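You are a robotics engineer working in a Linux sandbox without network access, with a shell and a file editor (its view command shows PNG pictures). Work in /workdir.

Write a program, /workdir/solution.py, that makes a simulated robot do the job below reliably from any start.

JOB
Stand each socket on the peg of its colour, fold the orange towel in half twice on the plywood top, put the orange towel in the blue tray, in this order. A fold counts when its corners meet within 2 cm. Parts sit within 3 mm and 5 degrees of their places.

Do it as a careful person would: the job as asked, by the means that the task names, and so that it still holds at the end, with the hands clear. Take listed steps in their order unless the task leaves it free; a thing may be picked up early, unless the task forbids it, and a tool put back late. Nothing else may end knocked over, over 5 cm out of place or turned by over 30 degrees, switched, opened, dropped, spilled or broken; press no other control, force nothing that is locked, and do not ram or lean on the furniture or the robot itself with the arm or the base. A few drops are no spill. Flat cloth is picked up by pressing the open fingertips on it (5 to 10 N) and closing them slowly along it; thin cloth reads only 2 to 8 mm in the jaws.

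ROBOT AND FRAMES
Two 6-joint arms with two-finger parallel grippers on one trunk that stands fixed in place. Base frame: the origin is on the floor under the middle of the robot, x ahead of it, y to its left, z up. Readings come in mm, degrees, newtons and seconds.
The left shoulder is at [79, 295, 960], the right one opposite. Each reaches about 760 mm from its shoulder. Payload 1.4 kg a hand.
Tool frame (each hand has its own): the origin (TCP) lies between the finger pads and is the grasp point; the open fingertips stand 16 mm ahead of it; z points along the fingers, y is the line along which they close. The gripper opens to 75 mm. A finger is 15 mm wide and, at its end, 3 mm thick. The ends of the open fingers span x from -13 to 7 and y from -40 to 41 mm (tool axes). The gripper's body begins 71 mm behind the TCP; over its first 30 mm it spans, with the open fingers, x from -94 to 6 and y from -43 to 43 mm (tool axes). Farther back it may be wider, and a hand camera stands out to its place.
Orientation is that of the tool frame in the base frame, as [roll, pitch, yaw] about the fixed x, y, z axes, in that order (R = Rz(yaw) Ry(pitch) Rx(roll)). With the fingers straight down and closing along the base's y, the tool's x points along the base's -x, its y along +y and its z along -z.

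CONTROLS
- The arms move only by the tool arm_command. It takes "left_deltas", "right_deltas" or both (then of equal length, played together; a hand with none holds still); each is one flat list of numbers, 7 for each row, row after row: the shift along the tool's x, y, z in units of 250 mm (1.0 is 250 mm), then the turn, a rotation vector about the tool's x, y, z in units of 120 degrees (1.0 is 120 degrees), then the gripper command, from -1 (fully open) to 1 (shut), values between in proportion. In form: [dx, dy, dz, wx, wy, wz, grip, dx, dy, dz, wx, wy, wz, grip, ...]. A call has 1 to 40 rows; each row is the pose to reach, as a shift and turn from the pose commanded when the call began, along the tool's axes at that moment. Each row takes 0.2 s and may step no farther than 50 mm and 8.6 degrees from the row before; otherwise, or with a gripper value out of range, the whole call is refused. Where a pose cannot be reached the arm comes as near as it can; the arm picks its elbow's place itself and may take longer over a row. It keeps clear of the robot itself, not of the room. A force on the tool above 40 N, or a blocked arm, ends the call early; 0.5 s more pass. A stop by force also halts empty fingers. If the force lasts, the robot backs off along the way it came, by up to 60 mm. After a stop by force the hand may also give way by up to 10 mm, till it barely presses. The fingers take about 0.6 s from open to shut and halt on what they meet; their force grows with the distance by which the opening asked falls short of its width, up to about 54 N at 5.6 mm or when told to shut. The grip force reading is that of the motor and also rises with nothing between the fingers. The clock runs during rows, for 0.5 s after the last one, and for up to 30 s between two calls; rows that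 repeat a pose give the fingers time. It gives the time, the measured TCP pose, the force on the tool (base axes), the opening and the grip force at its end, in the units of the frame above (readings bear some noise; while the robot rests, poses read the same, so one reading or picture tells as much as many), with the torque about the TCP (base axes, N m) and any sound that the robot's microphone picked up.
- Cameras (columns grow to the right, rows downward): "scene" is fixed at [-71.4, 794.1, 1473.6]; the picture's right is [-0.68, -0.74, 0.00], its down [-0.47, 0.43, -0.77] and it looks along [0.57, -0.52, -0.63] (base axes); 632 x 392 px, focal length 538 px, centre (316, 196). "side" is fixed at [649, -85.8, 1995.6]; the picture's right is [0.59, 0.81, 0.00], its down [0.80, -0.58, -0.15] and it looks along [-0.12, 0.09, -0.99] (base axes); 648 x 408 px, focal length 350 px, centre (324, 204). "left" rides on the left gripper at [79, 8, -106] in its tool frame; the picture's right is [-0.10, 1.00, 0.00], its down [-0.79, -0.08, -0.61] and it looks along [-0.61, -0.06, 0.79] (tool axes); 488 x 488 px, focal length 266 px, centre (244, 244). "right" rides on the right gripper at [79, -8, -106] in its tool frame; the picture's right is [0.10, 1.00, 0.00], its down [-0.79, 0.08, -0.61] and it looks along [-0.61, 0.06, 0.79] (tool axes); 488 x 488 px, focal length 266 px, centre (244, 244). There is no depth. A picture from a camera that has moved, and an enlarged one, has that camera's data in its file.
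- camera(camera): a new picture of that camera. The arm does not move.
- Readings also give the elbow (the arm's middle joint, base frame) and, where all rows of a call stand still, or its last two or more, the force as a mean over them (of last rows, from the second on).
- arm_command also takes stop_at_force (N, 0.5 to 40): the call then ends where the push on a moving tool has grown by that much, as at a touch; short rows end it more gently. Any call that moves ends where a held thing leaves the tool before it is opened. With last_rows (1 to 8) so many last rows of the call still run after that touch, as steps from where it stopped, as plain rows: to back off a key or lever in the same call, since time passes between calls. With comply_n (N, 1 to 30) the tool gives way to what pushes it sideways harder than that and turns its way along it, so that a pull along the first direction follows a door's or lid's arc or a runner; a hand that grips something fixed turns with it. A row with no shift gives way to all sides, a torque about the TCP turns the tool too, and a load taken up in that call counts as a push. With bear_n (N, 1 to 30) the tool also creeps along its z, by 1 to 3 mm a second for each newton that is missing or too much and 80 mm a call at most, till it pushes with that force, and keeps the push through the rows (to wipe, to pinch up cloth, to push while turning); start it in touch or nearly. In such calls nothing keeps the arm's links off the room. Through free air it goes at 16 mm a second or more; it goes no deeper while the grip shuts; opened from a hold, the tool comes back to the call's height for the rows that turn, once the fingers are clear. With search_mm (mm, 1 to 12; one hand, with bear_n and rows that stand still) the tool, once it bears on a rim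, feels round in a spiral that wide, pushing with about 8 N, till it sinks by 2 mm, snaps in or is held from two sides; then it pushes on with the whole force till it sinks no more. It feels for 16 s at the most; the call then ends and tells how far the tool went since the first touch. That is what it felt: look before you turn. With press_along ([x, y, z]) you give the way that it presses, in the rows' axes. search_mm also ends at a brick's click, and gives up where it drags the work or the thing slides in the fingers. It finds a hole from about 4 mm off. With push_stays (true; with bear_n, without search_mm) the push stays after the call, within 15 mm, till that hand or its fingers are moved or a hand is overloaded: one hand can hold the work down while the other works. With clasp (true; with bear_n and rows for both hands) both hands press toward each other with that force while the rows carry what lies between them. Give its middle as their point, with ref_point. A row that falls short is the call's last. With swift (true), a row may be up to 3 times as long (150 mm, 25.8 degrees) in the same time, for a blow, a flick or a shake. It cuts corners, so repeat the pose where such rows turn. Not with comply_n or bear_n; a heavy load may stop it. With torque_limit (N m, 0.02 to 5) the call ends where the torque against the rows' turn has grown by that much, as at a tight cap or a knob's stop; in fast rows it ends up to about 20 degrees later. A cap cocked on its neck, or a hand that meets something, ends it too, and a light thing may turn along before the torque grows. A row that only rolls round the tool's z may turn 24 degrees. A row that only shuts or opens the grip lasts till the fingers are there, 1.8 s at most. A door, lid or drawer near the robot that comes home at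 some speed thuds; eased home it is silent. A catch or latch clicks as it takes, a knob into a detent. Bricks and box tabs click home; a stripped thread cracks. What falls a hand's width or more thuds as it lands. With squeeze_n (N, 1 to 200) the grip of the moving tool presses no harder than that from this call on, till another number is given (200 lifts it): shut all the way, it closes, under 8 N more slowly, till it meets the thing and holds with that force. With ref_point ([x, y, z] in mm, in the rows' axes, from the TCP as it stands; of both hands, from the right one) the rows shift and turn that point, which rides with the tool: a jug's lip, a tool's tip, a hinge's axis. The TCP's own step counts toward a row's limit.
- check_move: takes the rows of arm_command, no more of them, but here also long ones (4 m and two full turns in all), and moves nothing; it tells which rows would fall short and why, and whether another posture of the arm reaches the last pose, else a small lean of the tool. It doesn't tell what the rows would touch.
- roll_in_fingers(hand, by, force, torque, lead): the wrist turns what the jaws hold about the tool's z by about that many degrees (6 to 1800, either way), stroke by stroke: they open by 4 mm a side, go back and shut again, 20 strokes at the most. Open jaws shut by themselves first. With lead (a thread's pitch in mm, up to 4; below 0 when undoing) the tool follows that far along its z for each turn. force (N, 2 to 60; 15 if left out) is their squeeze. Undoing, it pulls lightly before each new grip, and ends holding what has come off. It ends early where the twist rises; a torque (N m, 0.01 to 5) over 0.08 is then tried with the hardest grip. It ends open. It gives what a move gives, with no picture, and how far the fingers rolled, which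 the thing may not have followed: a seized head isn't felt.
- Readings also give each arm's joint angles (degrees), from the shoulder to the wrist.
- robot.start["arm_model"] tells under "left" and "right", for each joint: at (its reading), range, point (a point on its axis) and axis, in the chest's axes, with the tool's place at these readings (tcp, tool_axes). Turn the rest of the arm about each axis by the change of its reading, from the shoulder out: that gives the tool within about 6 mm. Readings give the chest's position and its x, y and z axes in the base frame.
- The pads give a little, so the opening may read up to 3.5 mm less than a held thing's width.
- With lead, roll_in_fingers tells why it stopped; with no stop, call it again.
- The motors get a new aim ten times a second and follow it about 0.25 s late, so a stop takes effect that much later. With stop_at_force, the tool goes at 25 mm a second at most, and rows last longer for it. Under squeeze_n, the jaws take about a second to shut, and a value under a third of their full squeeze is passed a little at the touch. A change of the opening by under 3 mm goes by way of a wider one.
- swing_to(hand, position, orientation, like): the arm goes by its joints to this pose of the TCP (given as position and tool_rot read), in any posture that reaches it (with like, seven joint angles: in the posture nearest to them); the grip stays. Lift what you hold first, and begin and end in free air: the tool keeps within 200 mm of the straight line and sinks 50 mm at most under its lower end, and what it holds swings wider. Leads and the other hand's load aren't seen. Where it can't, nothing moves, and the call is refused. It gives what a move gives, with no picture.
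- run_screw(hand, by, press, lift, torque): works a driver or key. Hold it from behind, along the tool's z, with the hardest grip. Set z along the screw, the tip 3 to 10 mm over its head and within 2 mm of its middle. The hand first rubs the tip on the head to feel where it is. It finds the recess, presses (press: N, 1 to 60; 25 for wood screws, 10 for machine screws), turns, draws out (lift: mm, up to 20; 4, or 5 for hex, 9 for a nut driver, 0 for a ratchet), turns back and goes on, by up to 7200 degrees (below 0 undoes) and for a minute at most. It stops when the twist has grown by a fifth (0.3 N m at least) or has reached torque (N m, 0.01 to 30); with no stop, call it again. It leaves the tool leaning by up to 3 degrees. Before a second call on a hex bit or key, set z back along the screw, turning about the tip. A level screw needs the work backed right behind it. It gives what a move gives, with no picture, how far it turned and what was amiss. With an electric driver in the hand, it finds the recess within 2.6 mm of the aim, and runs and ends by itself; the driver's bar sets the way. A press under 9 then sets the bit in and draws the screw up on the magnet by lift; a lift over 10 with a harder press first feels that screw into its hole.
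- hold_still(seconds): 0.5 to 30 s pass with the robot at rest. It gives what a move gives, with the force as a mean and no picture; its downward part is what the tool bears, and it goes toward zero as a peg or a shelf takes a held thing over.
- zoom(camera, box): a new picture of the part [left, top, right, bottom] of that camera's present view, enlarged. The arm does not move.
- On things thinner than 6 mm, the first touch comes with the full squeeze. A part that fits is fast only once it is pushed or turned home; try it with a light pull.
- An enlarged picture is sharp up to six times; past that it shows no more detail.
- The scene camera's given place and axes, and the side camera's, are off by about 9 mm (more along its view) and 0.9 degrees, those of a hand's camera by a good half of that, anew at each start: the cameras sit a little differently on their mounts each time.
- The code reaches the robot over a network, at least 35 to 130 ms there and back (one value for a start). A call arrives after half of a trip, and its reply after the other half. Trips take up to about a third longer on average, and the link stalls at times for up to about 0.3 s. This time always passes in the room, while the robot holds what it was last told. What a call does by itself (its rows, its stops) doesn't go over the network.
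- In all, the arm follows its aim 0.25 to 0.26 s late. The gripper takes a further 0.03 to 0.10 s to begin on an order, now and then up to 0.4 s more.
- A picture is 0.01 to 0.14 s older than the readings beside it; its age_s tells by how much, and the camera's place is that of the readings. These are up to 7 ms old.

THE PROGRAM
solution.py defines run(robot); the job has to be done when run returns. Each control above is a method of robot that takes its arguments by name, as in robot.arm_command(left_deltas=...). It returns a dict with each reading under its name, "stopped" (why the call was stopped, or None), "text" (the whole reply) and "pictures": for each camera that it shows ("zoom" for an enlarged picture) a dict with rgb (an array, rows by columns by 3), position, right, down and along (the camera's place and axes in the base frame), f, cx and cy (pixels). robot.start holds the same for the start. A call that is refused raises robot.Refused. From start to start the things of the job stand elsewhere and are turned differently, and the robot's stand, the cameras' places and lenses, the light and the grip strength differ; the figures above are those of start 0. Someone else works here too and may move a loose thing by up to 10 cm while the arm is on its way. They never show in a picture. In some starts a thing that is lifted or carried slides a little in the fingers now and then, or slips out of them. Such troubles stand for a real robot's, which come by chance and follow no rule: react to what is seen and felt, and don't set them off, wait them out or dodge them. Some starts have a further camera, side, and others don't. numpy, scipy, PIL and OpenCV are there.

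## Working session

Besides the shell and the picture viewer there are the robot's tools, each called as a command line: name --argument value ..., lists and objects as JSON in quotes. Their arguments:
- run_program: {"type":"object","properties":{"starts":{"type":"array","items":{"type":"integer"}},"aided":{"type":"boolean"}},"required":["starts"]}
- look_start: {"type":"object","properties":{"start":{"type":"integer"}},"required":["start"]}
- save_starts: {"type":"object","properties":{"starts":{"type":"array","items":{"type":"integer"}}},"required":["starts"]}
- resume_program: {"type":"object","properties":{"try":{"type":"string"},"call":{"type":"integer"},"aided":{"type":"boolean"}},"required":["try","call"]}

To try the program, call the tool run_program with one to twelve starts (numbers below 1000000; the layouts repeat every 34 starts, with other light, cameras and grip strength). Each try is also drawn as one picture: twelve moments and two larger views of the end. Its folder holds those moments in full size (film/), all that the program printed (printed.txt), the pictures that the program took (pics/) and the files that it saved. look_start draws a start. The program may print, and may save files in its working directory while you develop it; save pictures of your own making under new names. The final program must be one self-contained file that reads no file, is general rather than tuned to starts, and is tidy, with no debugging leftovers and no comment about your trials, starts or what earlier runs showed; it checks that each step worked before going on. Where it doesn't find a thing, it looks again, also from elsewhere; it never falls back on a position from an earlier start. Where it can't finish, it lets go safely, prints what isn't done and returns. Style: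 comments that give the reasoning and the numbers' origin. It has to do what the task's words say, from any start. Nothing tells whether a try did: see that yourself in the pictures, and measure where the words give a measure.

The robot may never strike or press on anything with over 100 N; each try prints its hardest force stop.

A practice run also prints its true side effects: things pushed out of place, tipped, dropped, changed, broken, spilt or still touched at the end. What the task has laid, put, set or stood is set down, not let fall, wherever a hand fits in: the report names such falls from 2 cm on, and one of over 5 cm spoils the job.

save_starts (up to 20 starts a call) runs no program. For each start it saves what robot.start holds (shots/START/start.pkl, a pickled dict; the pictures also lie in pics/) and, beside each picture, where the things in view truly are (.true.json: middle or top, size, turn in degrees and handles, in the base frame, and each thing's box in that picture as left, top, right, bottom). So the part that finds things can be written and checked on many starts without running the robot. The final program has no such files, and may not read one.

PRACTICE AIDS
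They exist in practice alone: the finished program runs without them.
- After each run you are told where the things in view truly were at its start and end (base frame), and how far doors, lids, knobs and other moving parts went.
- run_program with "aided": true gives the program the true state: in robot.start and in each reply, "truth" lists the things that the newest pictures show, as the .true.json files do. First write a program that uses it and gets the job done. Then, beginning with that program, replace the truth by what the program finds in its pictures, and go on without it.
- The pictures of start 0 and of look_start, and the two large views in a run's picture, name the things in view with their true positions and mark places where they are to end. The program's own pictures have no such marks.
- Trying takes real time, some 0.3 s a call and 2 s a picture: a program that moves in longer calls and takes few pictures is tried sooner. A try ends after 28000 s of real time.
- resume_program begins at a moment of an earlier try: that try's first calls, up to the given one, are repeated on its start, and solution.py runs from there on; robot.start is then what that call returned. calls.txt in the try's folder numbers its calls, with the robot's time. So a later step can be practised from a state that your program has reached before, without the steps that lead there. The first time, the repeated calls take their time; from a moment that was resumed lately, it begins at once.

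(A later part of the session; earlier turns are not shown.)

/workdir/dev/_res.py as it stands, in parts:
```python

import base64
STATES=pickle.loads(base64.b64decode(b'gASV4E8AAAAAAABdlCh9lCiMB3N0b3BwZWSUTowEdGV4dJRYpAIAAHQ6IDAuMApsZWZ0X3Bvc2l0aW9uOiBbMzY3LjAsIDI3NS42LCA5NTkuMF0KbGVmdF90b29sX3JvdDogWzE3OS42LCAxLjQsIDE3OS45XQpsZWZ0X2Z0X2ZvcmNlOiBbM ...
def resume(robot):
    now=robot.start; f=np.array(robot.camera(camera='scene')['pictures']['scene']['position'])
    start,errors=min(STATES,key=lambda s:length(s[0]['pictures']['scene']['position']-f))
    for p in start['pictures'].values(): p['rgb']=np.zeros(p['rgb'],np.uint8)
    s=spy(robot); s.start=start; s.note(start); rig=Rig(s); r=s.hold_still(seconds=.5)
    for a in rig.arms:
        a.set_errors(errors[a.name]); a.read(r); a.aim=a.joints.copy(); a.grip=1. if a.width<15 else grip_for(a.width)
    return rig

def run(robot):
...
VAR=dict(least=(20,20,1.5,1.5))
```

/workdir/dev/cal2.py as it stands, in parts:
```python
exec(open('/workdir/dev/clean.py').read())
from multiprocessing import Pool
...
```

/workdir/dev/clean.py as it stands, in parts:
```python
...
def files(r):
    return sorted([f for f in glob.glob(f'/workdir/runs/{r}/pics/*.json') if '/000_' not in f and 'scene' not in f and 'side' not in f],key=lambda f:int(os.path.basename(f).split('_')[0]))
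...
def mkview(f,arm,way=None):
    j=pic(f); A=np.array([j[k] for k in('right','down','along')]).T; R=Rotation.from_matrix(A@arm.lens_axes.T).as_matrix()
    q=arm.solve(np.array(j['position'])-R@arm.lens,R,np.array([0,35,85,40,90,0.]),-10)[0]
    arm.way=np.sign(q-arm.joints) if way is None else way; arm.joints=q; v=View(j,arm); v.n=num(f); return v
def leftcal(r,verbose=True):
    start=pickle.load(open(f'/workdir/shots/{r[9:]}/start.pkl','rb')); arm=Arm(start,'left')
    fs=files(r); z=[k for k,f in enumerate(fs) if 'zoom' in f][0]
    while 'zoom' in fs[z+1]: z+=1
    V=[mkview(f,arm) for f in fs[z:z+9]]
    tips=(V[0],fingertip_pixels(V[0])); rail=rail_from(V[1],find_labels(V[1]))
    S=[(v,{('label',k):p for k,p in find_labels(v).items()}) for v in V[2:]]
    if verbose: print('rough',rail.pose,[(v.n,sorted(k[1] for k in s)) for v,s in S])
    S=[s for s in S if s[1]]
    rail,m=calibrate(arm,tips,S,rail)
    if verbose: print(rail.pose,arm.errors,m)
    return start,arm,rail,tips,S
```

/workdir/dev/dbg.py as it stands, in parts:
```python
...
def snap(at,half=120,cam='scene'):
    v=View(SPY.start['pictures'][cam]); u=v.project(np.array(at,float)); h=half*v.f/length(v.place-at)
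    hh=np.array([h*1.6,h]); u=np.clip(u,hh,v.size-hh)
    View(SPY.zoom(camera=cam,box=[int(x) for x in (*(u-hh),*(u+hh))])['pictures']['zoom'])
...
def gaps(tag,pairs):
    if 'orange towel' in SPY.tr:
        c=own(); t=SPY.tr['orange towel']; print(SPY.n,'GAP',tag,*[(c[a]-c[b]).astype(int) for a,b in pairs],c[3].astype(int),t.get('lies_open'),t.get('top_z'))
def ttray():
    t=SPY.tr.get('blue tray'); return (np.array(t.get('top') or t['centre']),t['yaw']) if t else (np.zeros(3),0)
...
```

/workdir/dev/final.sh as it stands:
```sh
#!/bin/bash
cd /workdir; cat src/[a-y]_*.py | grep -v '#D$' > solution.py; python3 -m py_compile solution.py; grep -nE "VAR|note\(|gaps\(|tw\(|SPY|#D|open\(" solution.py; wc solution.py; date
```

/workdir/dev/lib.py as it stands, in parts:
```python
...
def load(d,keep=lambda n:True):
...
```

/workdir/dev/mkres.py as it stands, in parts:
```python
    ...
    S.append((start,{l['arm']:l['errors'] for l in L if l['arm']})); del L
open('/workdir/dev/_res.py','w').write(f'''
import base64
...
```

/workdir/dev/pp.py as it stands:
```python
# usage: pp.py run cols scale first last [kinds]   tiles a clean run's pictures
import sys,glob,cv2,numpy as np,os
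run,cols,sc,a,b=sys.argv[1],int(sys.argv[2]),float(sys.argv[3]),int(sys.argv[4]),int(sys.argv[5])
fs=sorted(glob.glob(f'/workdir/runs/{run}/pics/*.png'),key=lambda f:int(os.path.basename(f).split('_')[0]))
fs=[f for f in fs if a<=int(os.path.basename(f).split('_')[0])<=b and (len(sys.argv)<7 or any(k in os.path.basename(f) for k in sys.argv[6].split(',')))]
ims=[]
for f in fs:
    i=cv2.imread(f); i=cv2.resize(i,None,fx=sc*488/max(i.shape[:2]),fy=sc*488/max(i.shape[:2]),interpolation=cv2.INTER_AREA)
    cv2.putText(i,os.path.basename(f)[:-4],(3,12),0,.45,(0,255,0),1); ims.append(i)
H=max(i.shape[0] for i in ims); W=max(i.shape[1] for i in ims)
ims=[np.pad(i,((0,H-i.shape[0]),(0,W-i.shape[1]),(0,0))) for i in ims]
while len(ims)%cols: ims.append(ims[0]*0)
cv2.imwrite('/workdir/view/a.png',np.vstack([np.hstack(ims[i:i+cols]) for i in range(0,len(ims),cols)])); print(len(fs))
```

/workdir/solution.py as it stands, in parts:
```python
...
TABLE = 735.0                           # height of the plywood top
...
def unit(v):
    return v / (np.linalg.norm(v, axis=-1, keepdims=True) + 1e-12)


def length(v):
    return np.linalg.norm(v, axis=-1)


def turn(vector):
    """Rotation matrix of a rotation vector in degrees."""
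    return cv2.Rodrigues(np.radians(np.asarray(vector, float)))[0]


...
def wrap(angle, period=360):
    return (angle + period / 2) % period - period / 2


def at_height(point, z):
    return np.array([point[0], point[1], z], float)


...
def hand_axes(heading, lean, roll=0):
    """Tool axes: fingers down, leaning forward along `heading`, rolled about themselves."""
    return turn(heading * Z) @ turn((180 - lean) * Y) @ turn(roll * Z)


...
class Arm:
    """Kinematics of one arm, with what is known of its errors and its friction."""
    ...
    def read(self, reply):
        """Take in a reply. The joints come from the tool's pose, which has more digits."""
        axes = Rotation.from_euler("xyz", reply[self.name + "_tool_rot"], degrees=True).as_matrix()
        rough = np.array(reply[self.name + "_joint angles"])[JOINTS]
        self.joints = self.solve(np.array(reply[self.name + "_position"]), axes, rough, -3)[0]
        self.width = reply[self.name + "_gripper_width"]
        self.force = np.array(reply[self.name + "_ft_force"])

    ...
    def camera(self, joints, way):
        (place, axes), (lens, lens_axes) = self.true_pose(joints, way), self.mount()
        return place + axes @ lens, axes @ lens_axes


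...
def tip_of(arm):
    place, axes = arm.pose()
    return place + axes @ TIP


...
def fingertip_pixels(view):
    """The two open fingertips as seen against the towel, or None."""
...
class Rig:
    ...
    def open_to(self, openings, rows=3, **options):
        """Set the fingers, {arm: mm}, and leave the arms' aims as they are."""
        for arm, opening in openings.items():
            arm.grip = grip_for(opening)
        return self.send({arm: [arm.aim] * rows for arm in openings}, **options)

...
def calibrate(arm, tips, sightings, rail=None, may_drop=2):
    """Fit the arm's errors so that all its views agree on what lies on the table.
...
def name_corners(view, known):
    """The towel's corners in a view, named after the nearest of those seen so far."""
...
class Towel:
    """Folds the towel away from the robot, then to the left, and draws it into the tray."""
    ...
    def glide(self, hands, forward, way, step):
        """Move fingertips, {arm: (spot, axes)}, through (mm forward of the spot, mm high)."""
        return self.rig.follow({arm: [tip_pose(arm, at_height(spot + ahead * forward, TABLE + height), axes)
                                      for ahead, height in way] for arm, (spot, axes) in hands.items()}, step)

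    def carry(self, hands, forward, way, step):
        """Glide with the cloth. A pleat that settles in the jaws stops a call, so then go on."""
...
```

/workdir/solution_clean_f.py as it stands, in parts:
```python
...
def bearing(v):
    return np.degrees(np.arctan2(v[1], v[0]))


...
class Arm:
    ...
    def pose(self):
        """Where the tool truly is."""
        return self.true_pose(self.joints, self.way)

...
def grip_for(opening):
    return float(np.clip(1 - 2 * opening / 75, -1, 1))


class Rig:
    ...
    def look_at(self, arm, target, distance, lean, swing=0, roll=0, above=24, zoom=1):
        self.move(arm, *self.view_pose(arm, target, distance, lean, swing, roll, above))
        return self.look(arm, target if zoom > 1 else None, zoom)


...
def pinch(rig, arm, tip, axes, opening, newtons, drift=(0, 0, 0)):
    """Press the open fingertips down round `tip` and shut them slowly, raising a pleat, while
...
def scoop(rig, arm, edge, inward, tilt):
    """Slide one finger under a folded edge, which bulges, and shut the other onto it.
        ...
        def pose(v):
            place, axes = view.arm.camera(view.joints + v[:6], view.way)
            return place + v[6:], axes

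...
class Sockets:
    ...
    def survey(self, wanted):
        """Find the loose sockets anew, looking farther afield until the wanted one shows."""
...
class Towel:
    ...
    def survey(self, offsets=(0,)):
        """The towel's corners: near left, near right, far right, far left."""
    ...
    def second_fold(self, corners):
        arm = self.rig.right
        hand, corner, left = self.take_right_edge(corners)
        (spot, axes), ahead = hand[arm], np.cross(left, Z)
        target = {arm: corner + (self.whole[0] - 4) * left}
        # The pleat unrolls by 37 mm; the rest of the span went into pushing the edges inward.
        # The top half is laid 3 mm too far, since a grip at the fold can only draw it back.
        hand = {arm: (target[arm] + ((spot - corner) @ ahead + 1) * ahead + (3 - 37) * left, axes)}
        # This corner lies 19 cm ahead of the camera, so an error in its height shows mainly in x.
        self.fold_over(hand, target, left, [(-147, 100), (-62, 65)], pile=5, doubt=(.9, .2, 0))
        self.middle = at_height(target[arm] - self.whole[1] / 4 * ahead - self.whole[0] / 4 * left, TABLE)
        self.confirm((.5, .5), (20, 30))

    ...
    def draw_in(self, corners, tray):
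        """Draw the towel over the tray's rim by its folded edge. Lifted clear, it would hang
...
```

View /workdir/view/a.png

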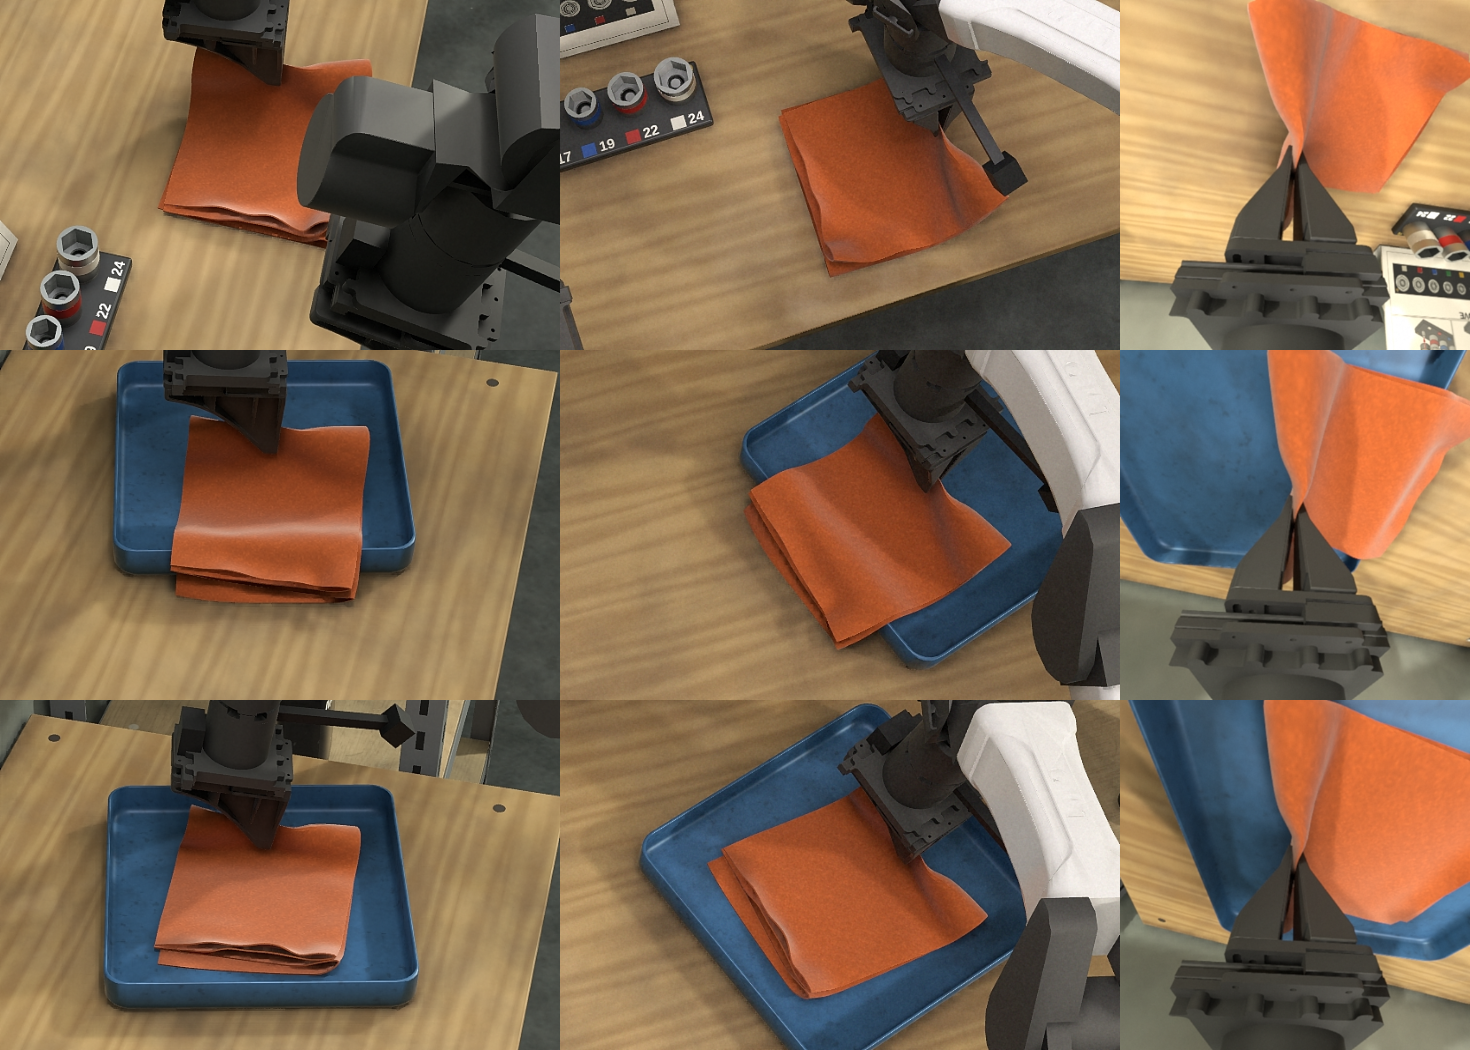

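```bash
cd /workdir && for d in runs/0{4[3-9],5[0-9],6[0-9],70}_*; do echo "== $(basename $d)"; cat $d/printed.txt $d/out.txt 2>/dev/null | cut -c1-150 | grep -E "GAP|pinch|\{" | sed 's/  */ /g' | head -7; done 2>/dev/null | cut -c1-130 | head -190; ls -lt dev/*.py | head -24 | awk '{print $8,$9}' | tr '\n' ' '
```

```text
== 043_start293
== 044_start293
== 046_start293
9 GAP start [-6 4 1] [-4 4 3] [-2 -1 5] [504 196 736] 0.25 760.0
== 047_start298
9 GAP start [1 0 2] [ 2 -1 3] [ 5 -9 5] [503 92 736] 0.27 756.0
== 048_start293
{'depth': [-1, 2.5, 2.5, 2.5], 'back': 30}
15 GAP end [-6 4 1] [-4 4 3] [-2 -1 5] [504 196 736] 0.25 760.0
26 GAP pinched [-6 4 1] [-5 4 3] [-3 -1 5] [503 211 736] 0.24 765.0
29 GAP rim [-5 4 0] [-2 5 1] [0 1 6] [ 653 -228 736] 0.2 831.0
39 GAP end [-4 4 1] [-1 4 2] [0 1 6] [ 642 -306 740] 0.25 768.0
== 049_start298
{'depth': [-1, 2.5, 2.5, 2.5], 'back': 30}
11 GAP end [1 0 2] [ 2 -1 3] [ 5 -9 5] [503 92 736] 0.27 756.0
24 GAP back [0 0 2] [ 3 -20 2] [ 5 -27 5] [504 102 736] 0.27 759.0
39 GAP pinched [ 0 -1 2] [ 3 -20 2] [ 6 -28 5] [504 103 736] 0.26 772.0
42 GAP rim [1 2 2] [ 2 -9 27] [ 4 -14 33] [ 693 -331 736] 0.2 848.0
52 GAP end [0 1 3] [ -2 -20 2] [ -3 -25 5] [ 690 -422 740] 0.27 761.0
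== 050_start298
{'depth': [3, 3, 3, 3], 'back': 0}
11 GAP end [1 0 2] [ 2 -1 3] [ 5 -9 5] [503 92 736] 0.27 756.0
22 GAP pinched [0 0 2] [ 3 -4 2] [ 6 -12 5] [503 106 736] 0.26 761.0
25 GAP rim [0 0 2] [ -1 -18 3] [ 1 -23 8] [ 699 -305 736] 0.23 827.0
35 GAP end [1 1 2] [ -1 -19 2] [ -1 -22 5] [ 690 -402 740] 0.27 761.0
== 051_start245
{'depth': [3, 3, 3, 3], 'back': 0}
15 GAP end [-2 -2 2] [-1 -1 3] [ 0 -6 6] [501 46 736] 0.26 758.0
26 GAP pinched [-2 -2 2] [-1 -1 3] [ 0 -6 6] [501 47 736] 0.24 769.0
29 GAP rim [-2 0 2] [ 2 -20 8] [ 3 -20 16] [ 662 -367 736] 0.22 831.0
39 GAP end [-1 1 3] [ 2 -22 1] [ 2 -25 4] [ 646 -460 740] 0.27 769.0
== 052_start229
{'depth': [3, 3, 3, 3], 'back': 0}
15 GAP end [-5 2 1] [ 0 -2 2] [ 0 -5 5] [450 196 736] 0.26 754.0
40 GAP pinched [-4 2 1] [ 0 -2 2] [ 0 -5 5] [448 210 736] 0.24 768.0
43 GAP rim [-3 5 4] [ 4 -6 21] [ 3 -6 26] [ 584 -176 736] 0.2 818.0
53 GAP end [-3 2 2] [ 3 -16 2] [ 2 -16 4] [ 577 -249 740] 0.26 763.0
== 053_start293
{'depth': [3, 3, 3, 3], 'back': 0}
15 GAP end [-6 4 1] [-4 4 3] [-2 -1 5] [504 196 736] 0.25 760.0
26 GAP pinched [-6 3 1] [-4 4 3] [-2 -2 5] [502 208 736] 0.25 766.0
29 GAP rim [-5 5 1] [-3 3 2] [-1 -2 3] [ 663 -218 736] 0.22 809.0
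39 GAP end [-4 4 1] [-1 2 2] [-1 -2 6] [ 662 -310 740] 0.26 756.0
== 054_start298
{'push': 15, 'up': 0}
11 GAP end [1 0 2] [ 2 -1 3] [ 5 -9 5] [503 92 736] 0.27 756.0
19 GAP slid [ 1 -1 2] [ 2 -2 3] [ 5 -9 5] [502 107 736] 0.26 755.0
23 GAP shut [ 0 -1 2] [ 1 -2 3] [ 5 -9 5] [503 109 736] 0.26 764.0
26 GAP pushed [ 0 -1 2] [ 1 -2 3] [ 4 -9 5] [504 112 736] 0.25 766.0
38 GAP slid [0 0 2] [ 2 -1 3] [ 5 -8 5] [503 114 736] 0.25 768.0
42 GAP shut [ 0 -1 2] [ 2 -2 3] [ 5 -9 5] [503 115 736] 0.24 770.0
== 055_start245
{'push': 15, 'up': 0}
15 GAP end [-2 -2 2] [-1 -1 3] [ 0 -6 6] [501 46 736] 0.26 758.0
23 GAP slid [-2 -2 2] [-1 -2 3] [ 0 -7 6] [501 48 736] 0.25 761.0
27 GAP shut [-2 -2 2] [-1 -2 3] [ 1 -7 6] [501 48 736] 0.24 768.0
30 GAP pushed [-2 -2 2] [-1 -1 3] [ 1 -7 6] [501 48 736] 0.22 776.0
42 GAP slid [-2 -2 2] [-1 -1 3] [ 1 -7 6] [501 48 736] 0.25 766.0
46 GAP shut [-2 -2 2] [-1 -1 3] [ 1 -7 6] [501 48 736] 0.24 771.0
== 056_start229
{'push': 15, 'up': 0}
15 GAP end [-5 2 1] [ 0 -2 2] [ 0 -5 5] [450 196 736] 0.26 754.0
24 GAP slid [-5 2 1] [ 0 -2 2] [ 0 -5 5] [449 209 736] 0.26 754.0
28 GAP shut [-5 2 1] [ 0 -2 2] [ 0 -5 5] [449 210 736] 0.25 766.0
31 GAP pushed [-5 2 1] [ 0 -2 2] [ 0 -5 5] [449 210 736] 0.23 774.0
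43 GAP slid [-5 2 1] [ 0 -2 2] [ 0 -5 5] [449 211 736] 0.25 768.0
47 GAP shut [-5 2 1] [ 0 -2 2] [-1 -5 5] [449 213 736] 0.24 769.0
== 057_start298
{'mm': 18, 'N': 2, 'skip': 0}
11 GAP end [1 0 2] [ 2 -1 3] [ 5 -9 5] [503 92 736] 0.27 756.0
19 GAP slid [0 0 2] [ 2 -1 3] [ 5 -9 5] [503 100 736] 0.26 755.0
23 GAP shut [1 0 2] [ 2 -1 3] [ 5 -9 5] [503 104 736] 0.25 760.0
36 GAP stroked [1 0 2] [ 2 -1 3] [ 5 -8 5] [501 107 736] 0.26 765.0
38 GAP lifted [1 0 2] [ 2 -1 3] [ 5 -9 5] [501 107 736] 0.26 765.0
50 GAP slid [1 0 2] [ 2 -1 3] [ 5 -9 5] [501 107 736] 0.26 766.0
== 058_start245
{'mm': 18, 'N': 2, 'skip': 0}
15 GAP end [-2 -2 2] [-1 -1 3] [ 0 -6 6] [501 46 736] 0.26 758.0
23 GAP slid [-2 -2 2] [-1 -1 3] [ 0 -6 6] [501 48 736] 0.25 761.0
27 GAP shut [-2 -2 2] [-1 -1 3] [ 0 -6 6] [501 48 736] 0.24 767.0
39 GAP stroked [-2 -2 2] [-1 -2 3] [ 1 -7 7] [500 57 736] 0.25 766.0
41 GAP lifted [-2 -2 2] [-1 -1 3] [ 1 -6 6] [500 56 736] 0.25 766.0
52 GAP slid [-2 -1 2] [-1 -1 3] [ 1 -6 6] [500 56 736] 0.25 767.0
== 059_start229
{'mm': 18, 'N': 2, 'skip': 0}
15 GAP end [-5 2 1] [ 0 -2 2] [ 0 -5 5] [450 196 736] 0.26 754.0
23 GAP slid [-5 2 1] [ 0 -2 2] [-1 -5 5] [450 209 736] 0.26 754.0
27 GAP shut [-4 2 1] [ 0 -2 2] [ 0 -5 5] [449 212 736] 0.25 765.0
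39 GAP stroked [-5 3 1] [ 0 -1 2] [ 0 -4 5] [453 213 736] 0.25 764.0
41 GAP lifted [-5 3 1] [ 0 -2 2] [-1 -5 5] [453 213 736] 0.25 764.0
51 GAP slid [-5 3 1] [ 0 -1 2] [-1 -5 5] [453 213 736] 0.25 766.0
== 060_start298
 raise Trouble(f"the {arm.name} arm does not reach far enough")
{'up': 25, 'in_': 10}
{'name': 'orange towel', 'centre': [427.0, 2.0, 739.0], 'corners': [[501.0, -94.0, 736.0], [505.0, 91.0, 739.0], [346.0, 96.0, 736
== 061_start298
{'way': [(12, 30)]}
11 GAP end [1 0 2] [ 2 -1 3] [ 5 -9 5] [503 92 736] 0.27 756.0
21 GAP slid [ 1 -1 2] [ 2 -2 3] [ 5 -9 5] [504 104 736] 0.26 755.0
25 GAP shut [1 0 2] [ 2 -1 3] [ 5 -8 5] [504 104 736] 0.25 765.0
28 GAP up [ 1 -1 2] [ 2 -2 3] [ 5 -10 5] [505 104 736] 0.24 790.0
32 GAP released [ 1 -1 2] [ 2 -2 3] [ 5 -10 5] [505 104 736] 0.26 765.0
42 GAP slid [ 1 -1 2] [ 2 -2 3] [ 5 -10 5] [505 104 736] 0.25 767.0
== 062_start245
{'way': [(12, 30)]}
15 GAP end [-2 -2 2] [-1 -1 3] [ 0 -6 6] [501 46 736] 0.26 758.0
23 GAP slid [-2 -1 2] [-1 -1 3] [ 0 -6 6] [501 48 736] 0.25 763.0
27 GAP shut [-2 -2 2] [-1 -1 3] [ 1 -6 6] [501 48 736] 0.24 767.0
30 GAP up [-2 -2 2] [-1 -3 3] [ 1 -8 7] [501 48 736] 0.22 794.0
34 GAP released [-2 -2 2] [-1 -2 3] [ 1 -8 6] [501 48 736] 0.25 766.0
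44 GAP slid [-2 -2 2] [-1 -2 3] [ 1 -8 6] [501 48 736] 0.25 766.0
== 063_start298
{'way': [(15, 30)], 'tries': [(64, 64, 0), (40, 68, 0)]}
11 GAP end [1 0 2] [ 2 -1 3] [ 5 -9 5] [503 92 736] 0.27 756.0
19 GAP slid [ 0 -1 2] [ 1 -1 3] [ 5 -9 5] [503 103 736] 0.26 755.0
37 GAP slid [ 1 -1 2] [ 2 -1 3] [ 5 -9 5] [501 112 736] 0.26 767.0
41 GAP pinched [0 0 2] [ 1 -2 3] [ 5 -9 5] [502 112 736] 0.25 771.0
44 GAP rim [1 2 1] [ 3 -2 7] [ 5 -4 15] [ 686 -330 736] 0.2 838.0
56 GAP end [1 1 2] [ 3 -4 2] [ 4 -9 5] [ 680 -429 740] 0.25 777.0
== 064_start245
{'way': [(15, 30)], 'tries': [(64, 64, 0), (40, 68, 0)]}
15 GAP end [-2 -2 2] [-1 -1 3] [ 0 -6 6] [501 46 736] 0.26 758.0
23 GAP slid [-2 -2 2] [-1 -1 3] [ 0 -6 6] [501 47 736] 0.25 760.0
43 GAP slid [-2 -2 2] [-1 -1 3] [ 1 -6 6] [500 53 736] 0.25 766.0
47 GAP pinched [-2 -2 2] [-1 -1 3] [ 0 -7 6] [500 54 736] 0.25 768.0
50 GAP rim [ 2 -2 15] [ 3 -3 17] [ 3 -3 26] [ 659 -388 736] 0.21 825.0
60 GAP end [ -1 -12 2] [ 0 -13 3] [ -1 -15 6] [ 649 -476 740] 0.26 769.0
== 065_start229
{'way': [(15, 30)], 'tries': [(64, 64, 0), (40, 68, 0)]}
15 GAP end [-5 2 1] [ 0 -2 2] [ 0 -5 5] [450 196 736] 0.26 754.0
23 GAP slid [-5 2 1] [ 0 -2 2] [-1 -5 5] [449 209 736] 0.26 754.0
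41 GAP slid [-5 2 1] [ 0 -1 2] [ 0 -4 5] [447 216 736] 0.25 767.0
45 GAP pinched [-5 2 1] [ 0 -2 2] [ 0 -5 5] [447 216 736] 0.25 768.0
48 GAP rim [-4 4 3] [ 1 2 11] [ 1 1 17] [ 585 -184 747] 0.2 818.0
58 GAP end [-4 3 1] [ 2 -2 3] [ 1 -3 5] [ 578 -261 740] 0.26 775.0
== 066_start298
{'least': (3.4, 3.4, 1.5, 1.5)}
11 GAP end [1 0 2] [ 2 -1 3] [ 5 -9 5] [503 92 736] 0.27 756.0
19 pinch right 2.2 [-4.7 40.2 -0.7]
32 pinch right 3.9 [ 4.1 37. -2.6]
33 GAP pinched [1 0 2] [ 2 -1 3] [ 5 -9 5] [504 108 736] 0.25 773.0
36 GAP rim [ 1 -8 11] [ 4 -10 17] [ 4 -13 25] [ 703 -331 736] 0.21 835.0
46 GAP end [ 0 -12 2] [ 2 -16 2] [ 1 -20 5] [ 692 -426 740] 0.26 769.0
== 067_start245
{'least': (3.4, 3.4, 1.5, 1.5)}
15 GAP end [-2 -2 2] [-1 -1 3] [ 0 -6 6] [501 46 736] 0.26 758.0
24 pinch right 2.1 [-8.8 33.8 1.8]
37 pinch right 3.3 [-3.1 37.9 1. ]
52 pinch right 8.4 [-4. 36.1 1.3]
53 GAP pinched [-2 -2 2] [-1 -1 3] [ 0 -6 6] [503 53 736] 0.24 776.0
56 GAP rim [0 4 4] [1 2 6] [ 1 1 13] [ 674 -392 737] 0.2 838.0
== 068_start229
{'least': (3.4, 3.4, 1.5, 1.5)}
15 GAP end [-5 2 1] [ 0 -2 2] [ 0 -5 5] [450 196 736] 0.26 754.0
24 pinch right 3.0 [-0.3 36.9 -1.6]
37 pinch right 3.2 [-2.7 36.1 -4.1]
50 pinch right 3.0 [-1.4 37.6 -2.4]
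51 GAP pinched [-5 2 1] [ 0 -2 2] [ 1 -8 5] [450 201 736] 0.25 774.0
54 GAP rim [-4 0 5] [1 0 8] [ 0 -1 10] [ 583 -209 757] 0.17 834.0
== 069_start298
{'least': (20, 20, 1.5, 1.5)}
11 GAP end [1 0 2] [ 2 -1 3] [ 5 -9 5] [503 92 736] 0.27 756.0
19 pinch right 2.4 [-6.8 39.8 -4.9]
32 pinch right 3.1 [ 3.5 37.3 -2.1]
46 pinch right 3.8 [ 1.6 38.2 -0.9]
47 GAP pinched [ 0 -1 2] [ 2 -2 3] [ 4 -12 5] [505 109 736] 0.25 774.0
50 GAP rim [3 8 7] [ 5 6 11] [ 7 4 24] [ 694 -343 737] 0.2 848.0
== 070_start293
{'least': (20, 20, 1.5, 1.5)}
15 GAP end [-6 4 1] [-4 4 3] [-2 -1 5] [504 196 736] 0.25 760.0
23 pinch right 11.2 [ 0.2 36.6 -4.7]
36 pinch right 3.0 [ 1.9 36.5 -1.9]
50 pinch right 3.3 [-1.2 39.4 -3.4]
51 GAP pinched [-6 4 1] [-4 5 3] [-2 -1 5] [503 201 736] 0.24 770.0
54 GAP rim [ 0 -6 10] [ 2 -7 13] [ 3 -7 21] [ 666 -234 736] 0.21 820.0
18:04 dev/probe.py 17:59 dev/b3.py 17:18 dev/b2.py 17:17 dev/b1.py 16:56 dev/e21.py 16:37 dev/f3.py 16:35 dev/f2.py 15:47 dev/cal2.py 15:21 dev/e20.py 15:20 dev/an.py 15:13 dev/cast.py 15:06 dev/clean.py 15:02 dev/pp.py 13:21 dev/g4.py 13:21 dev/g3.py 13:00 dev/e19.py 12:47 dev/_res.py 12:32 dev/z7.py 12:16 dev/z6.py 12:15 dev/g1.py 12:04 dev/z5.py 11:46 dev/z4.py 11:28 dev/z3.py 10:45 dev/z2.py 
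```

```bash
cd /workdir; cmp solution.py solution_clean_f.py && echo "solution.py = clean_f"; cut -c1-200 dev/z7.py; ls runs/083_start345/pics | grep -E "^(19[0-9]|2[01][0-9])_.*png" | tr '\n' ' '; for r in 064_start245 066_start298 070_start293 082_start269; do grep -h "pinched" runs/$r/printed.txt runs/$r/out.txt 2>/dev/null | cut -c1-80; head -3 runs/$r/calls.txt | cut -c1-150; done; tail -30 runs/075_start342/calls.txt | awk '{printf "%s:%s:%s ", $1,$2,substr($4,1,3)}'
```

```text
solution.py = clean_f

def run(robot):
    rig=resume(robot); arm=rig.right; quiet(); print(VAR)
    try:
        c=own(); t=Towel(rig,at_height(SPY.tr['orange towel']['centre'],TABLE)); t.whole=np.array([368,316,368,316])
        t.to_tray()
    finally: dump()
190_zoom.png 192_scene.png 195_zoom.png 197_zoom.png 199_right.png 201_right.png 204_right.png 206_right.png 208_right.png 210_right.png 213_right.png 215_right.png 217_right.png 219_left.png 47 GAP pinched [-2 -2  2] [-1 -1  3] [ 0 -7  6] [500  54 736] 0.25 768.0
1 3.4 s arm_command
2 3.6 s camera
3 4.8 s arm_command
33 GAP pinched [1 0 2] [ 2 -1  3] [ 5 -9  5] [504 108 736] 0.25 773.0
1 3.2 s arm_command
2 3.3 s camera
3 4.6 s arm_command
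51 GAP pinched [-6  4  1] [-4  5  3] [-2 -1  5] [503 201 736] 0.24 770.0
1 3.8 s arm_command
2 3.9 s camera
3 5.2 s arm_command
305 GAP pinched [-6  3  1] [-3  1  2] [-2 -3  5] [503  59 736] 0.24 775.0
1 3.4 s arm_command
2 3.5 s camera
3 3.5 s camera
212:338.3:arm 213:338.4:cam 214:339.4:arm 215:339.5:cam 216:345.0:arm 217:345.1:cam 218:349.5:arm 219:350.9:arm 220:352.3:arm 221:353.7:arm 222:354.9:arm 223:357.3:arm 224:370.6:arm 225:371.6:arm 226:375.8:arm 227:382.3:arm 228:385.1:arm 229:386.3:arm 230:388.7:arm 231:391.1:arm 232:391.2:cam 233:392.2:arm 234:392.4:cam 235:394.2:arm 236:394.3:cam 237:395.5:arm 238:395.6:cam 239:395.7:cam 240:396.7:arm 241:400.7:arm 
```

save_starts --starts '[345,342]'

```text
shots/345: start.pkl, pics/000_scene.true.json, pics/000_right.true.json, pics/000_left.true.json, pics/000_side.true.json
shots/342: start.pkl, pics/000_scene.true.json, pics/000_right.true.json, pics/000_left.true.json, pics/000_side.true.json
```

```bash
cd /workdir && cat > dev/b4.py <<'E'
exec(open('/workdir/dev/clean.py').read())
import base64
S=[]
for r in '083_start345','075_start342':
    start=pickle.load(open(f'/workdir/shots/{r[9:]}/start.pkl','rb')); arm=Arm(start,'right')
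    fs=files(r); z=[k for k,f in enumerate(fs) if 'right' in f][0]-1
    V=[mkview(f,arm) for f in fs[z:z+8]]; known=[]
    s=[(v,name_corners(v,known)) for v in V[1:]]
    m=calibrate(arm,(V[0],fingertip_pixels(V[0])),[x for x in s if x[1]])[1]; print(r,arm.errors,m)
    for p in start['pictures'].values(): p['rgb']=p['rgb'].shape
    S.append((start,{'left':np.zeros(13),'right':arm.errors}))
start,L=pickle.load(open('/workdir/runs/082_start269/log.pkl','rb'))
for p in start['pictures'].values(): p['rgb']=p['rgb'].shape
S.append((start,{l['arm']:l['errors'] for l in L if l['arm']}))
old=open('/workdir/dev/_res.py').read()
S+=eval(old.split('STATES=')[1].split('\n')[0])
body=old[old.index('def resume'):old.index('    return rig')]+'    return rig\n'
body=body.replace("np.zeros(p['rgb'],np.uint8)","np.full(p['rgb'],50,np.uint8)")
open('/workdir/dev/_res2.py','w').write(f"import base64\nSTATES=pickle.loads(base64.b64decode({base64.b64encode(pickle.dumps(S))!r}))\n"+body)
E
python dev/b4.py | grep -v worst
cat > dev/z8.py <<'E'
P=((0,3),(1,3),(2,3))
def run(robot):
    rig=resume(robot); arm=rig.right; print(VAR,arm.width)
    SPY.camera(camera='scene')
    if 'side' in rig.fixed: SPY.camera(camera='side')
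    t=Towel(rig,at_height(SPY.tr['orange towel']['centre'],TABLE)); t.whole=np.array([368,316,368,316])
    centre,yaw=ttray(); centre=at_height(centre,TABLE); frame=turn(wrap(yaw,90)*Z); ahead=X; hold=hand_axes(0,0)
    spot,inlet=tip_of(arm),-frame[:,1]
    away=at_height(centre+62*inlet-arm.base,0); goal=centre-np.clip((length(away)-520)/5,0,25)*unit(away)
    hand={arm:(goal,frame@hold)}; H=VAR.get('H',60)
    tilted=turn(VAR.get('tilt',0)*X)@hold
    gaps('start',P)
    t.carry({arm:(spot,tilted)},-Y,[(0,30),(15,60)],15)
    t.carry({arm:(goal,turn(VAR.get('skew',0)*Z)@frame@tilted)},inlet,[(np.clip((spot-centre)@inlet+60,-170,-50),H),(VAR.get('to',-40),H)],VAR.get('v',15))
    gaps('rim',P)
    if VAR.get('pic'): snap(tip_of(arm)+[0,50,-30],150)
    t.carry(hand,inlet,VAR.get('down',[])+[(35,45),(65,18)],12)
    rig.open_to({arm:40},2); t.glide({arm:(tip_of(arm),frame@hold)},-X,[(0,40),(25,100)],15)
    gaps('end',P)
    if VAR.get('pic'): snap(centre,150)
E
cat > dev/v.sh <<'E'
#!/bin/bash
cd /workdir; (cat src/[a-y]_*.py dev/dbg.py dev/_res2.py; echo "VAR=dict($2)"; cat dev/$1) > solution.py; python3 -m py_compile solution.py; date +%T
E
bash dev/v.sh z8.py "H=120,to=-60,down=[(-10,95)]"
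```

```text
083_start345 [ 0.   -0.16  0.01  5.06 -1.04 -2.73 -4.69  1.35 -2.38  0.05 -0.36 -0.17 -1.29] 0.7122187893937714
075_start342 [-0.    0.02  0.12  3.42  0.77  4.99 -0.72 -7.1   5.54  0.35  0.03 -0.07 -2.01] 0.6437443402356269
18:43:22
```

resume_program --try "083_start345" --call 279 --aided true

```text
start 345: the program ran to its end; ended at 462 s after 12 calls; force stops 0; side effects: none; picture: runs/092_start345/film.png
truly, at the start (base frame, mm): orange banded socket middle [442.0, 241.0, 754.0], turned 121.0 degrees; purple banded socket middle [446.0, 399.0, 754.0], turned -100.0 degrees; yellow banded socket middle [395.0, 208.0, 754.0], turned -178.0 degrees; green banded socket middle [574.0, 497.0, 754.0], turned 84.0 degrees; blue banded socket middle [449.0, 168.0, 754.0], turned 169.0 degrees; red banded socket middle [382.0, 436.0, 754.0], turned -177.0 degrees; white banded socket middle [443.0, 499.0, 754.0], turned 2.0 degrees; orange towel middle [530.0, -35.0, 736.0], its own corners [[350.0, 129.0, 736.0], [395.0, -238.0, 736.0], [710.0, -200.0, 736.0], [664.0, 167.0, 736.0]], 99% lying open; plywood top top [580.0, -20.0, 735.0], turned -90.0 degrees; blue tray top [564.0, -414.0, 739.0], turned -75.0 degrees; socket set leaflet middle [716.0, 392.0, 868.0], turned -91.0 degrees
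truly, at the end (base frame, mm): orange banded socket middle [554.0, 429.0, 766.0], turned 146.0 degrees; purple banded socket middle [553.0, 395.0, 766.0], turned -102.0 degrees; yellow banded socket middle [553.0, 359.0, 766.0], turned -155.0 degrees; green banded socket middle [554.0, 323.0, 766.0], turned 76.0 degrees; blue banded socket middle [554.0, 284.0, 766.0], turned -173.0 degrees; red banded socket middle [554.0, 245.0, 766.0], turned 155.0 degrees; white banded socket middle [553.0, 202.0, 766.0], turned -36.0 degrees; orange towel middle [564.0, -433.0, 744.0], its own corners [[630.0, -343.0, 741.0], [632.0, -341.0, 743.0], [633.0, -345.0, 745.0], [625.0, -326.0, 740.0]], 26% lying open; plywood top top [580.0, -20.0, 735.0], turned -90.0 degrees; blue tray top [564.0, -414.0, 739.0], turned -75.0 degrees; blue tray middle [564.0, -414.0, 750.0], turned -75.0 degrees; lid middle [605.0, -840.0, 814.0], turned -85.0 degrees; motor oil bottle middle [605.0, -840.0, 710.0], turned -85.0 degrees
{'H': 120, 'to': -60, 'down': [(-10, 95)]} 3.6
4 GAP start [-8  3  1] [-6  4  3] [-6 -1  5] [504 155 736] 0.23 775.0
7 GAP rim [  2 -18   1] [  5 -17   2] [  5 -20   4] [ 626 -301  740] 0.12 891.0
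11 GAP end [  5 -17   1] [  7 -15   3] [  8 -19   5] [ 625 -326  740] 0.26 763.0
```

```bash
cd /workdir && bash dev/v.sh z8.py "H=60"
```

```text
18:46:01
```

resume_program --try "083_start345" --call 279 --aided true

```text
start 345: the program ran to its end; ended at 462 s after 12 calls; force stops 0; side effects: none; picture: runs/093_start345/film.png
truly, at the start (base frame, mm): orange banded socket middle [442.0, 241.0, 754.0], turned 121.0 degrees; purple banded socket middle [446.0, 399.0, 754.0], turned -100.0 degrees; yellow banded socket middle [395.0, 208.0, 754.0], turned -178.0 degrees; green banded socket middle [574.0, 497.0, 754.0], turned 84.0 degrees; blue banded socket middle [449.0, 168.0, 754.0], turned 169.0 degrees; red banded socket middle [382.0, 436.0, 754.0], turned -177.0 degrees; white banded socket middle [443.0, 499.0, 754.0], turned 2.0 degrees; orange towel middle [530.0, -35.0, 736.0], its own corners [[350.0, 129.0, 736.0], [395.0, -238.0, 736.0], [710.0, -200.0, 736.0], [664.0, 167.0, 736.0]], 99% lying open; plywood top top [580.0, -20.0, 735.0], turned -90.0 degrees; blue tray top [564.0, -414.0, 739.0], turned -75.0 degrees; socket set leaflet middle [716.0, 392.0, 868.0], turned -91.0 degrees
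truly, at the end (base frame, mm): orange banded socket middle [554.0, 429.0, 766.0], turned 146.0 degrees; purple banded socket middle [553.0, 395.0, 766.0], turned -102.0 degrees; yellow banded socket middle [553.0, 359.0, 766.0], turned -155.0 degrees; green banded socket middle [554.0, 323.0, 766.0], turned 76.0 degrees; blue banded socket middle [554.0, 284.0, 766.0], turned -173.0 degrees; red banded socket middle [554.0, 245.0, 766.0], turned 155.0 degrees; white banded socket middle [553.0, 202.0, 766.0], turned -36.0 degrees; orange towel middle [564.0, -433.0, 744.0], its own corners [[631.0, -344.0, 741.0], [633.0, -342.0, 743.0], [633.0, -344.0, 745.0], [626.0, -327.0, 740.0]], 26% lying open; plywood top top [580.0, -20.0, 735.0], turned -90.0 degrees; blue tray top [564.0, -414.0, 739.0], turned -75.0 degrees; blue tray middle [564.0, -414.0, 750.0], turned -75.0 degrees; lid middle [605.0, -840.0, 814.0], turned -85.0 degrees; motor oil bottle middle [605.0, -840.0, 710.0], turned -85.0 degrees
{'H': 60} 3.6
4 GAP start [-8  3  1] [-6  4  3] [-6 -1  5] [504 155 736] 0.23 775.0
7 GAP rim [  3  -6 -13] [  4  -4 -12] [  4  -6 -10] [ 609 -266  759] 0.17 830.0
11 GAP end [  5 -17   1] [  7 -15   3] [  7 -17   5] [ 626 -327  740] 0.26 763.0
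```

```bash
cd /workdir && cp solution_clean_f.py solution.py
```

```text
(no output)
```

```bash
cd /workdir && grep -l "drift" dev/*.py | tr '\n' ' '; grep -n "pinch(" dev/z[1-6].py dev/y[1-3].py dev/x[1-4].py dev/w[1-3].py 2>/dev/null | cut -c1-200 | head; for r in 042_start298 028_start245 029_start245 025_start229 024_start229; do [ -d runs/$r ] && { echo $r; tail -34 runs/$r/calls.txt | head -14 | awk '{printf "%s:%s ", $1,substr($4,1,3)}'; echo; }; done
cat > dev/z9.py <<'E'
P=((0,3),(1,3),(2,3))
def take(self,corners,tray):
    rig,arm=self.rig,self.rig.right
    def frame():
        edge,ahead=(corners[1]+corners[2])/2,unit(corners[2]-corners[1]); return edge,ahead,np.cross(Z,ahead)
    edge,ahead,left=frame()
    if VAR.get('first'):
        scoop(rig,arm,edge,left,64); hand={arm:(tip_of(arm),arm.pose()[1])}
        rig.open_to({arm:45},4); self.glide(hand,left,[(-25,30),(-25,85)],15)
        corners=self.survey(); edge,ahead,left=frame()
    axes=hand_axes(bearing(ahead),0); span=VAR['span']; arm.grip=grip_for(span)
    tip=edge+(VAR['pin']-span/2)*left
    self.glide({arm:(tip,axes)},left,[(0,70)],35)
    pinch(rig,arm,tip,turn(VAR.get('tilt',4)*ahead)@axes,span,VAR.get('N',7),VAR['drift']*left)
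    snap(tip_of(arm),90)
    return ahead,hand_axes(0,0)
Towel.take_folded_edge=take
def run(robot):
    rig=resume(robot); arm=rig.right; print(VAR)
    SPY.camera(camera='scene')
    if 'side' in rig.fixed: SPY.camera(camera='side')
    t=Towel(rig,at_height(SPY.tr['orange towel']['centre'],TABLE)); t.whole=np.array([368,316,368,316])
    if 'blue tray' not in SPY.tr: rig.look_at(arm,t.middle-400*Y+80*X,400,10)
    centre,yaw=ttray(); tray=at_height(centre,TABLE),turn(wrap(yaw,90)*Z),np.array([135,130])
    gaps('start',P)
    t.draw_in(t.survey(),tray); gaps('end',P); rig.look_at(arm,t.middle,300,0)
E
bash dev/v.sh z9.py "span=50,pin=36,drift=25"
```

```text
042_start298
226:arm 227:arm 228:arm 229:arm 230:arm 231:arm 232:arm 233:arm 234:arm 235:cam 236:arm 237:arm 238:arm 239:arm 
029_start245
233:arm 234:arm 235:arm 236:arm 237:arm 238:arm 239:arm 240:arm 241:arm 242:arm 243:cam 244:arm 245:arm 246:arm 
025_start229
253:arm 254:arm 255:arm 256:arm 257:arm 258:arm 259:arm 260:arm 261:arm 262:cam 263:arm 264:arm 265:arm 266:arm 
18:50:11
```

resume_program --try "083_start345" --call 256 --aided true

```text
start 345: the program ran to its end; ended at 429 s after 25 calls; force stops 0; side effects: none; picture: runs/094_start345/film.png
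truly, at the start (base frame, mm): orange banded socket middle [442.0, 241.0, 754.0], turned 121.0 degrees; purple banded socket middle [446.0, 399.0, 754.0], turned -100.0 degrees; yellow banded socket middle [395.0, 208.0, 754.0], turned -178.0 degrees; green banded socket middle [574.0, 497.0, 754.0], turned 84.0 degrees; blue banded socket middle [449.0, 168.0, 754.0], turned 169.0 degrees; red banded socket middle [382.0, 436.0, 754.0], turned -177.0 degrees; white banded socket middle [443.0, 499.0, 754.0], turned 2.0 degrees; orange towel middle [530.0, -35.0, 736.0], its own corners [[350.0, 129.0, 736.0], [395.0, -238.0, 736.0], [710.0, -200.0, 736.0], [664.0, 167.0, 736.0]], 99% lying open; plywood top top [580.0, -20.0, 735.0], turned -90.0 degrees; blue tray top [564.0, -414.0, 739.0], turned -75.0 degrees; socket set leaflet middle [716.0, 392.0, 868.0], turned -91.0 degrees
truly, at the end (base frame, mm): orange banded socket middle [554.0, 429.0, 766.0], turned 146.0 degrees; purple banded socket middle [553.0, 395.0, 766.0], turned -102.0 degrees; yellow banded socket middle [553.0, 359.0, 766.0], turned -155.0 degrees; green banded socket middle [554.0, 323.0, 766.0], turned 76.0 degrees; blue banded socket middle [554.0, 284.0, 766.0], turned -173.0 degrees; red banded socket middle [554.0, 245.0, 766.0], turned 155.0 degrees; white banded socket middle [553.0, 202.0, 766.0], turned -36.0 degrees; orange towel middle [560.0, -419.0, 744.0], its own corners [[628.0, -328.0, 742.0], [631.0, -330.0, 742.0], [646.0, -353.0, 743.0], [618.0, -306.0, 740.0]], 27% lying open; plywood top top [580.0, -20.0, 735.0], turned -90.0 degrees; blue tray top [564.0, -414.0, 739.0], turned -75.0 degrees; blue tray middle [564.0, -414.0, 750.0], turned -75.0 degrees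; lid middle [605.0, -840.0, 814.0], turned -85.0 degrees
{'span': 50, 'pin': 36, 'drift': 25}
4 GAP start [-8  3  1] [-6  4  3] [-6 -1  5] [504 155 736] 0.24 769.0
6 towel [186. 157. 177. 150.]
11   at [2.  3.  5.2]
12   touch [1.4 0.8 1. ] 4.4 [-3.2 -1.7  7.2]
13   pinch right 3.2 [-4.9 12.4  4. ]
15 GAP pinched [-7  3  1] [-6  5  3] [  2 -11   5] [504 150 736] 0.22 772.0
18 GAP rim [  9 -18  11] [ 10 -18  17] [ 23 -32  38] [ 592 -218  736] 0.23 835.0
19   w 3.0
22 GAP end [ 10 -22   2] [ 13 -24   2] [ 28 -47   3] [ 618 -306  740] 0.27 769.0
```

```bash
cd /workdir && cp solution_clean_f.py solution.py; python dev/pp.py $(ls runs | tail -1) 3 1 0 999 zoom,right
```

```text
3
```

View /workdir/view/a.png

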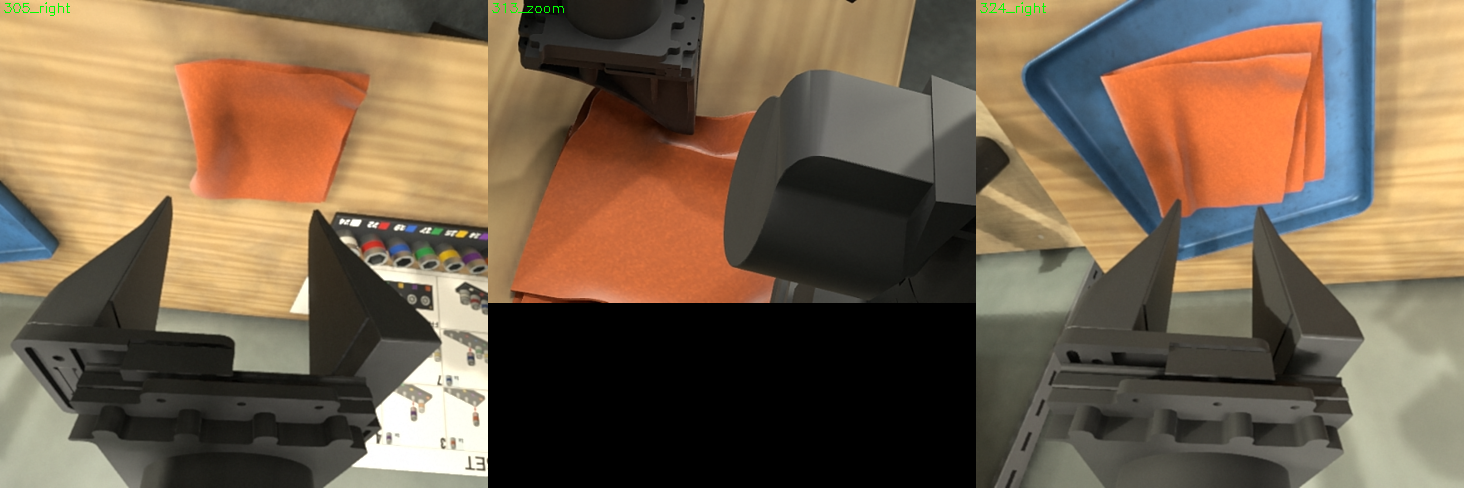

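```bash
cd /workdir && python - <<'E'
p='src/i_towel.py'; s=open(p).read()
s=s.replace("# The top half is laid 3 mm too far, since a grip at the fold can only draw it back.","# Laying the top half 5 mm too far raises the fold's foot enough for a finger to get under.").replace("(3 - 37) * left","(5 - 37) * left")
open(p,'w').write(s)
E
bash dev/final.sh; diff solution_clean_f.py solution.py; cp solution.py solution_clean_g.py
```

```text
 1826 12099 92691 solution.py
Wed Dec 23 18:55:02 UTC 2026
1708,1709c1708,1709
<         # The top half is laid 3 mm too far, since a grip at the fold can only draw it back.
<         hand = {arm: (target[arm] + ((spot - corner) @ ahead + 1) * ahead + (3 - 37) * left, axes)}
---
>         # Laying the top half 5 mm too far raises the fold's foot enough for a finger to get under.
>         hand = {arm: (target[arm] + ((spot - corner) @ ahead + 1) * ahead + (5 - 37) * left, axes)}
```

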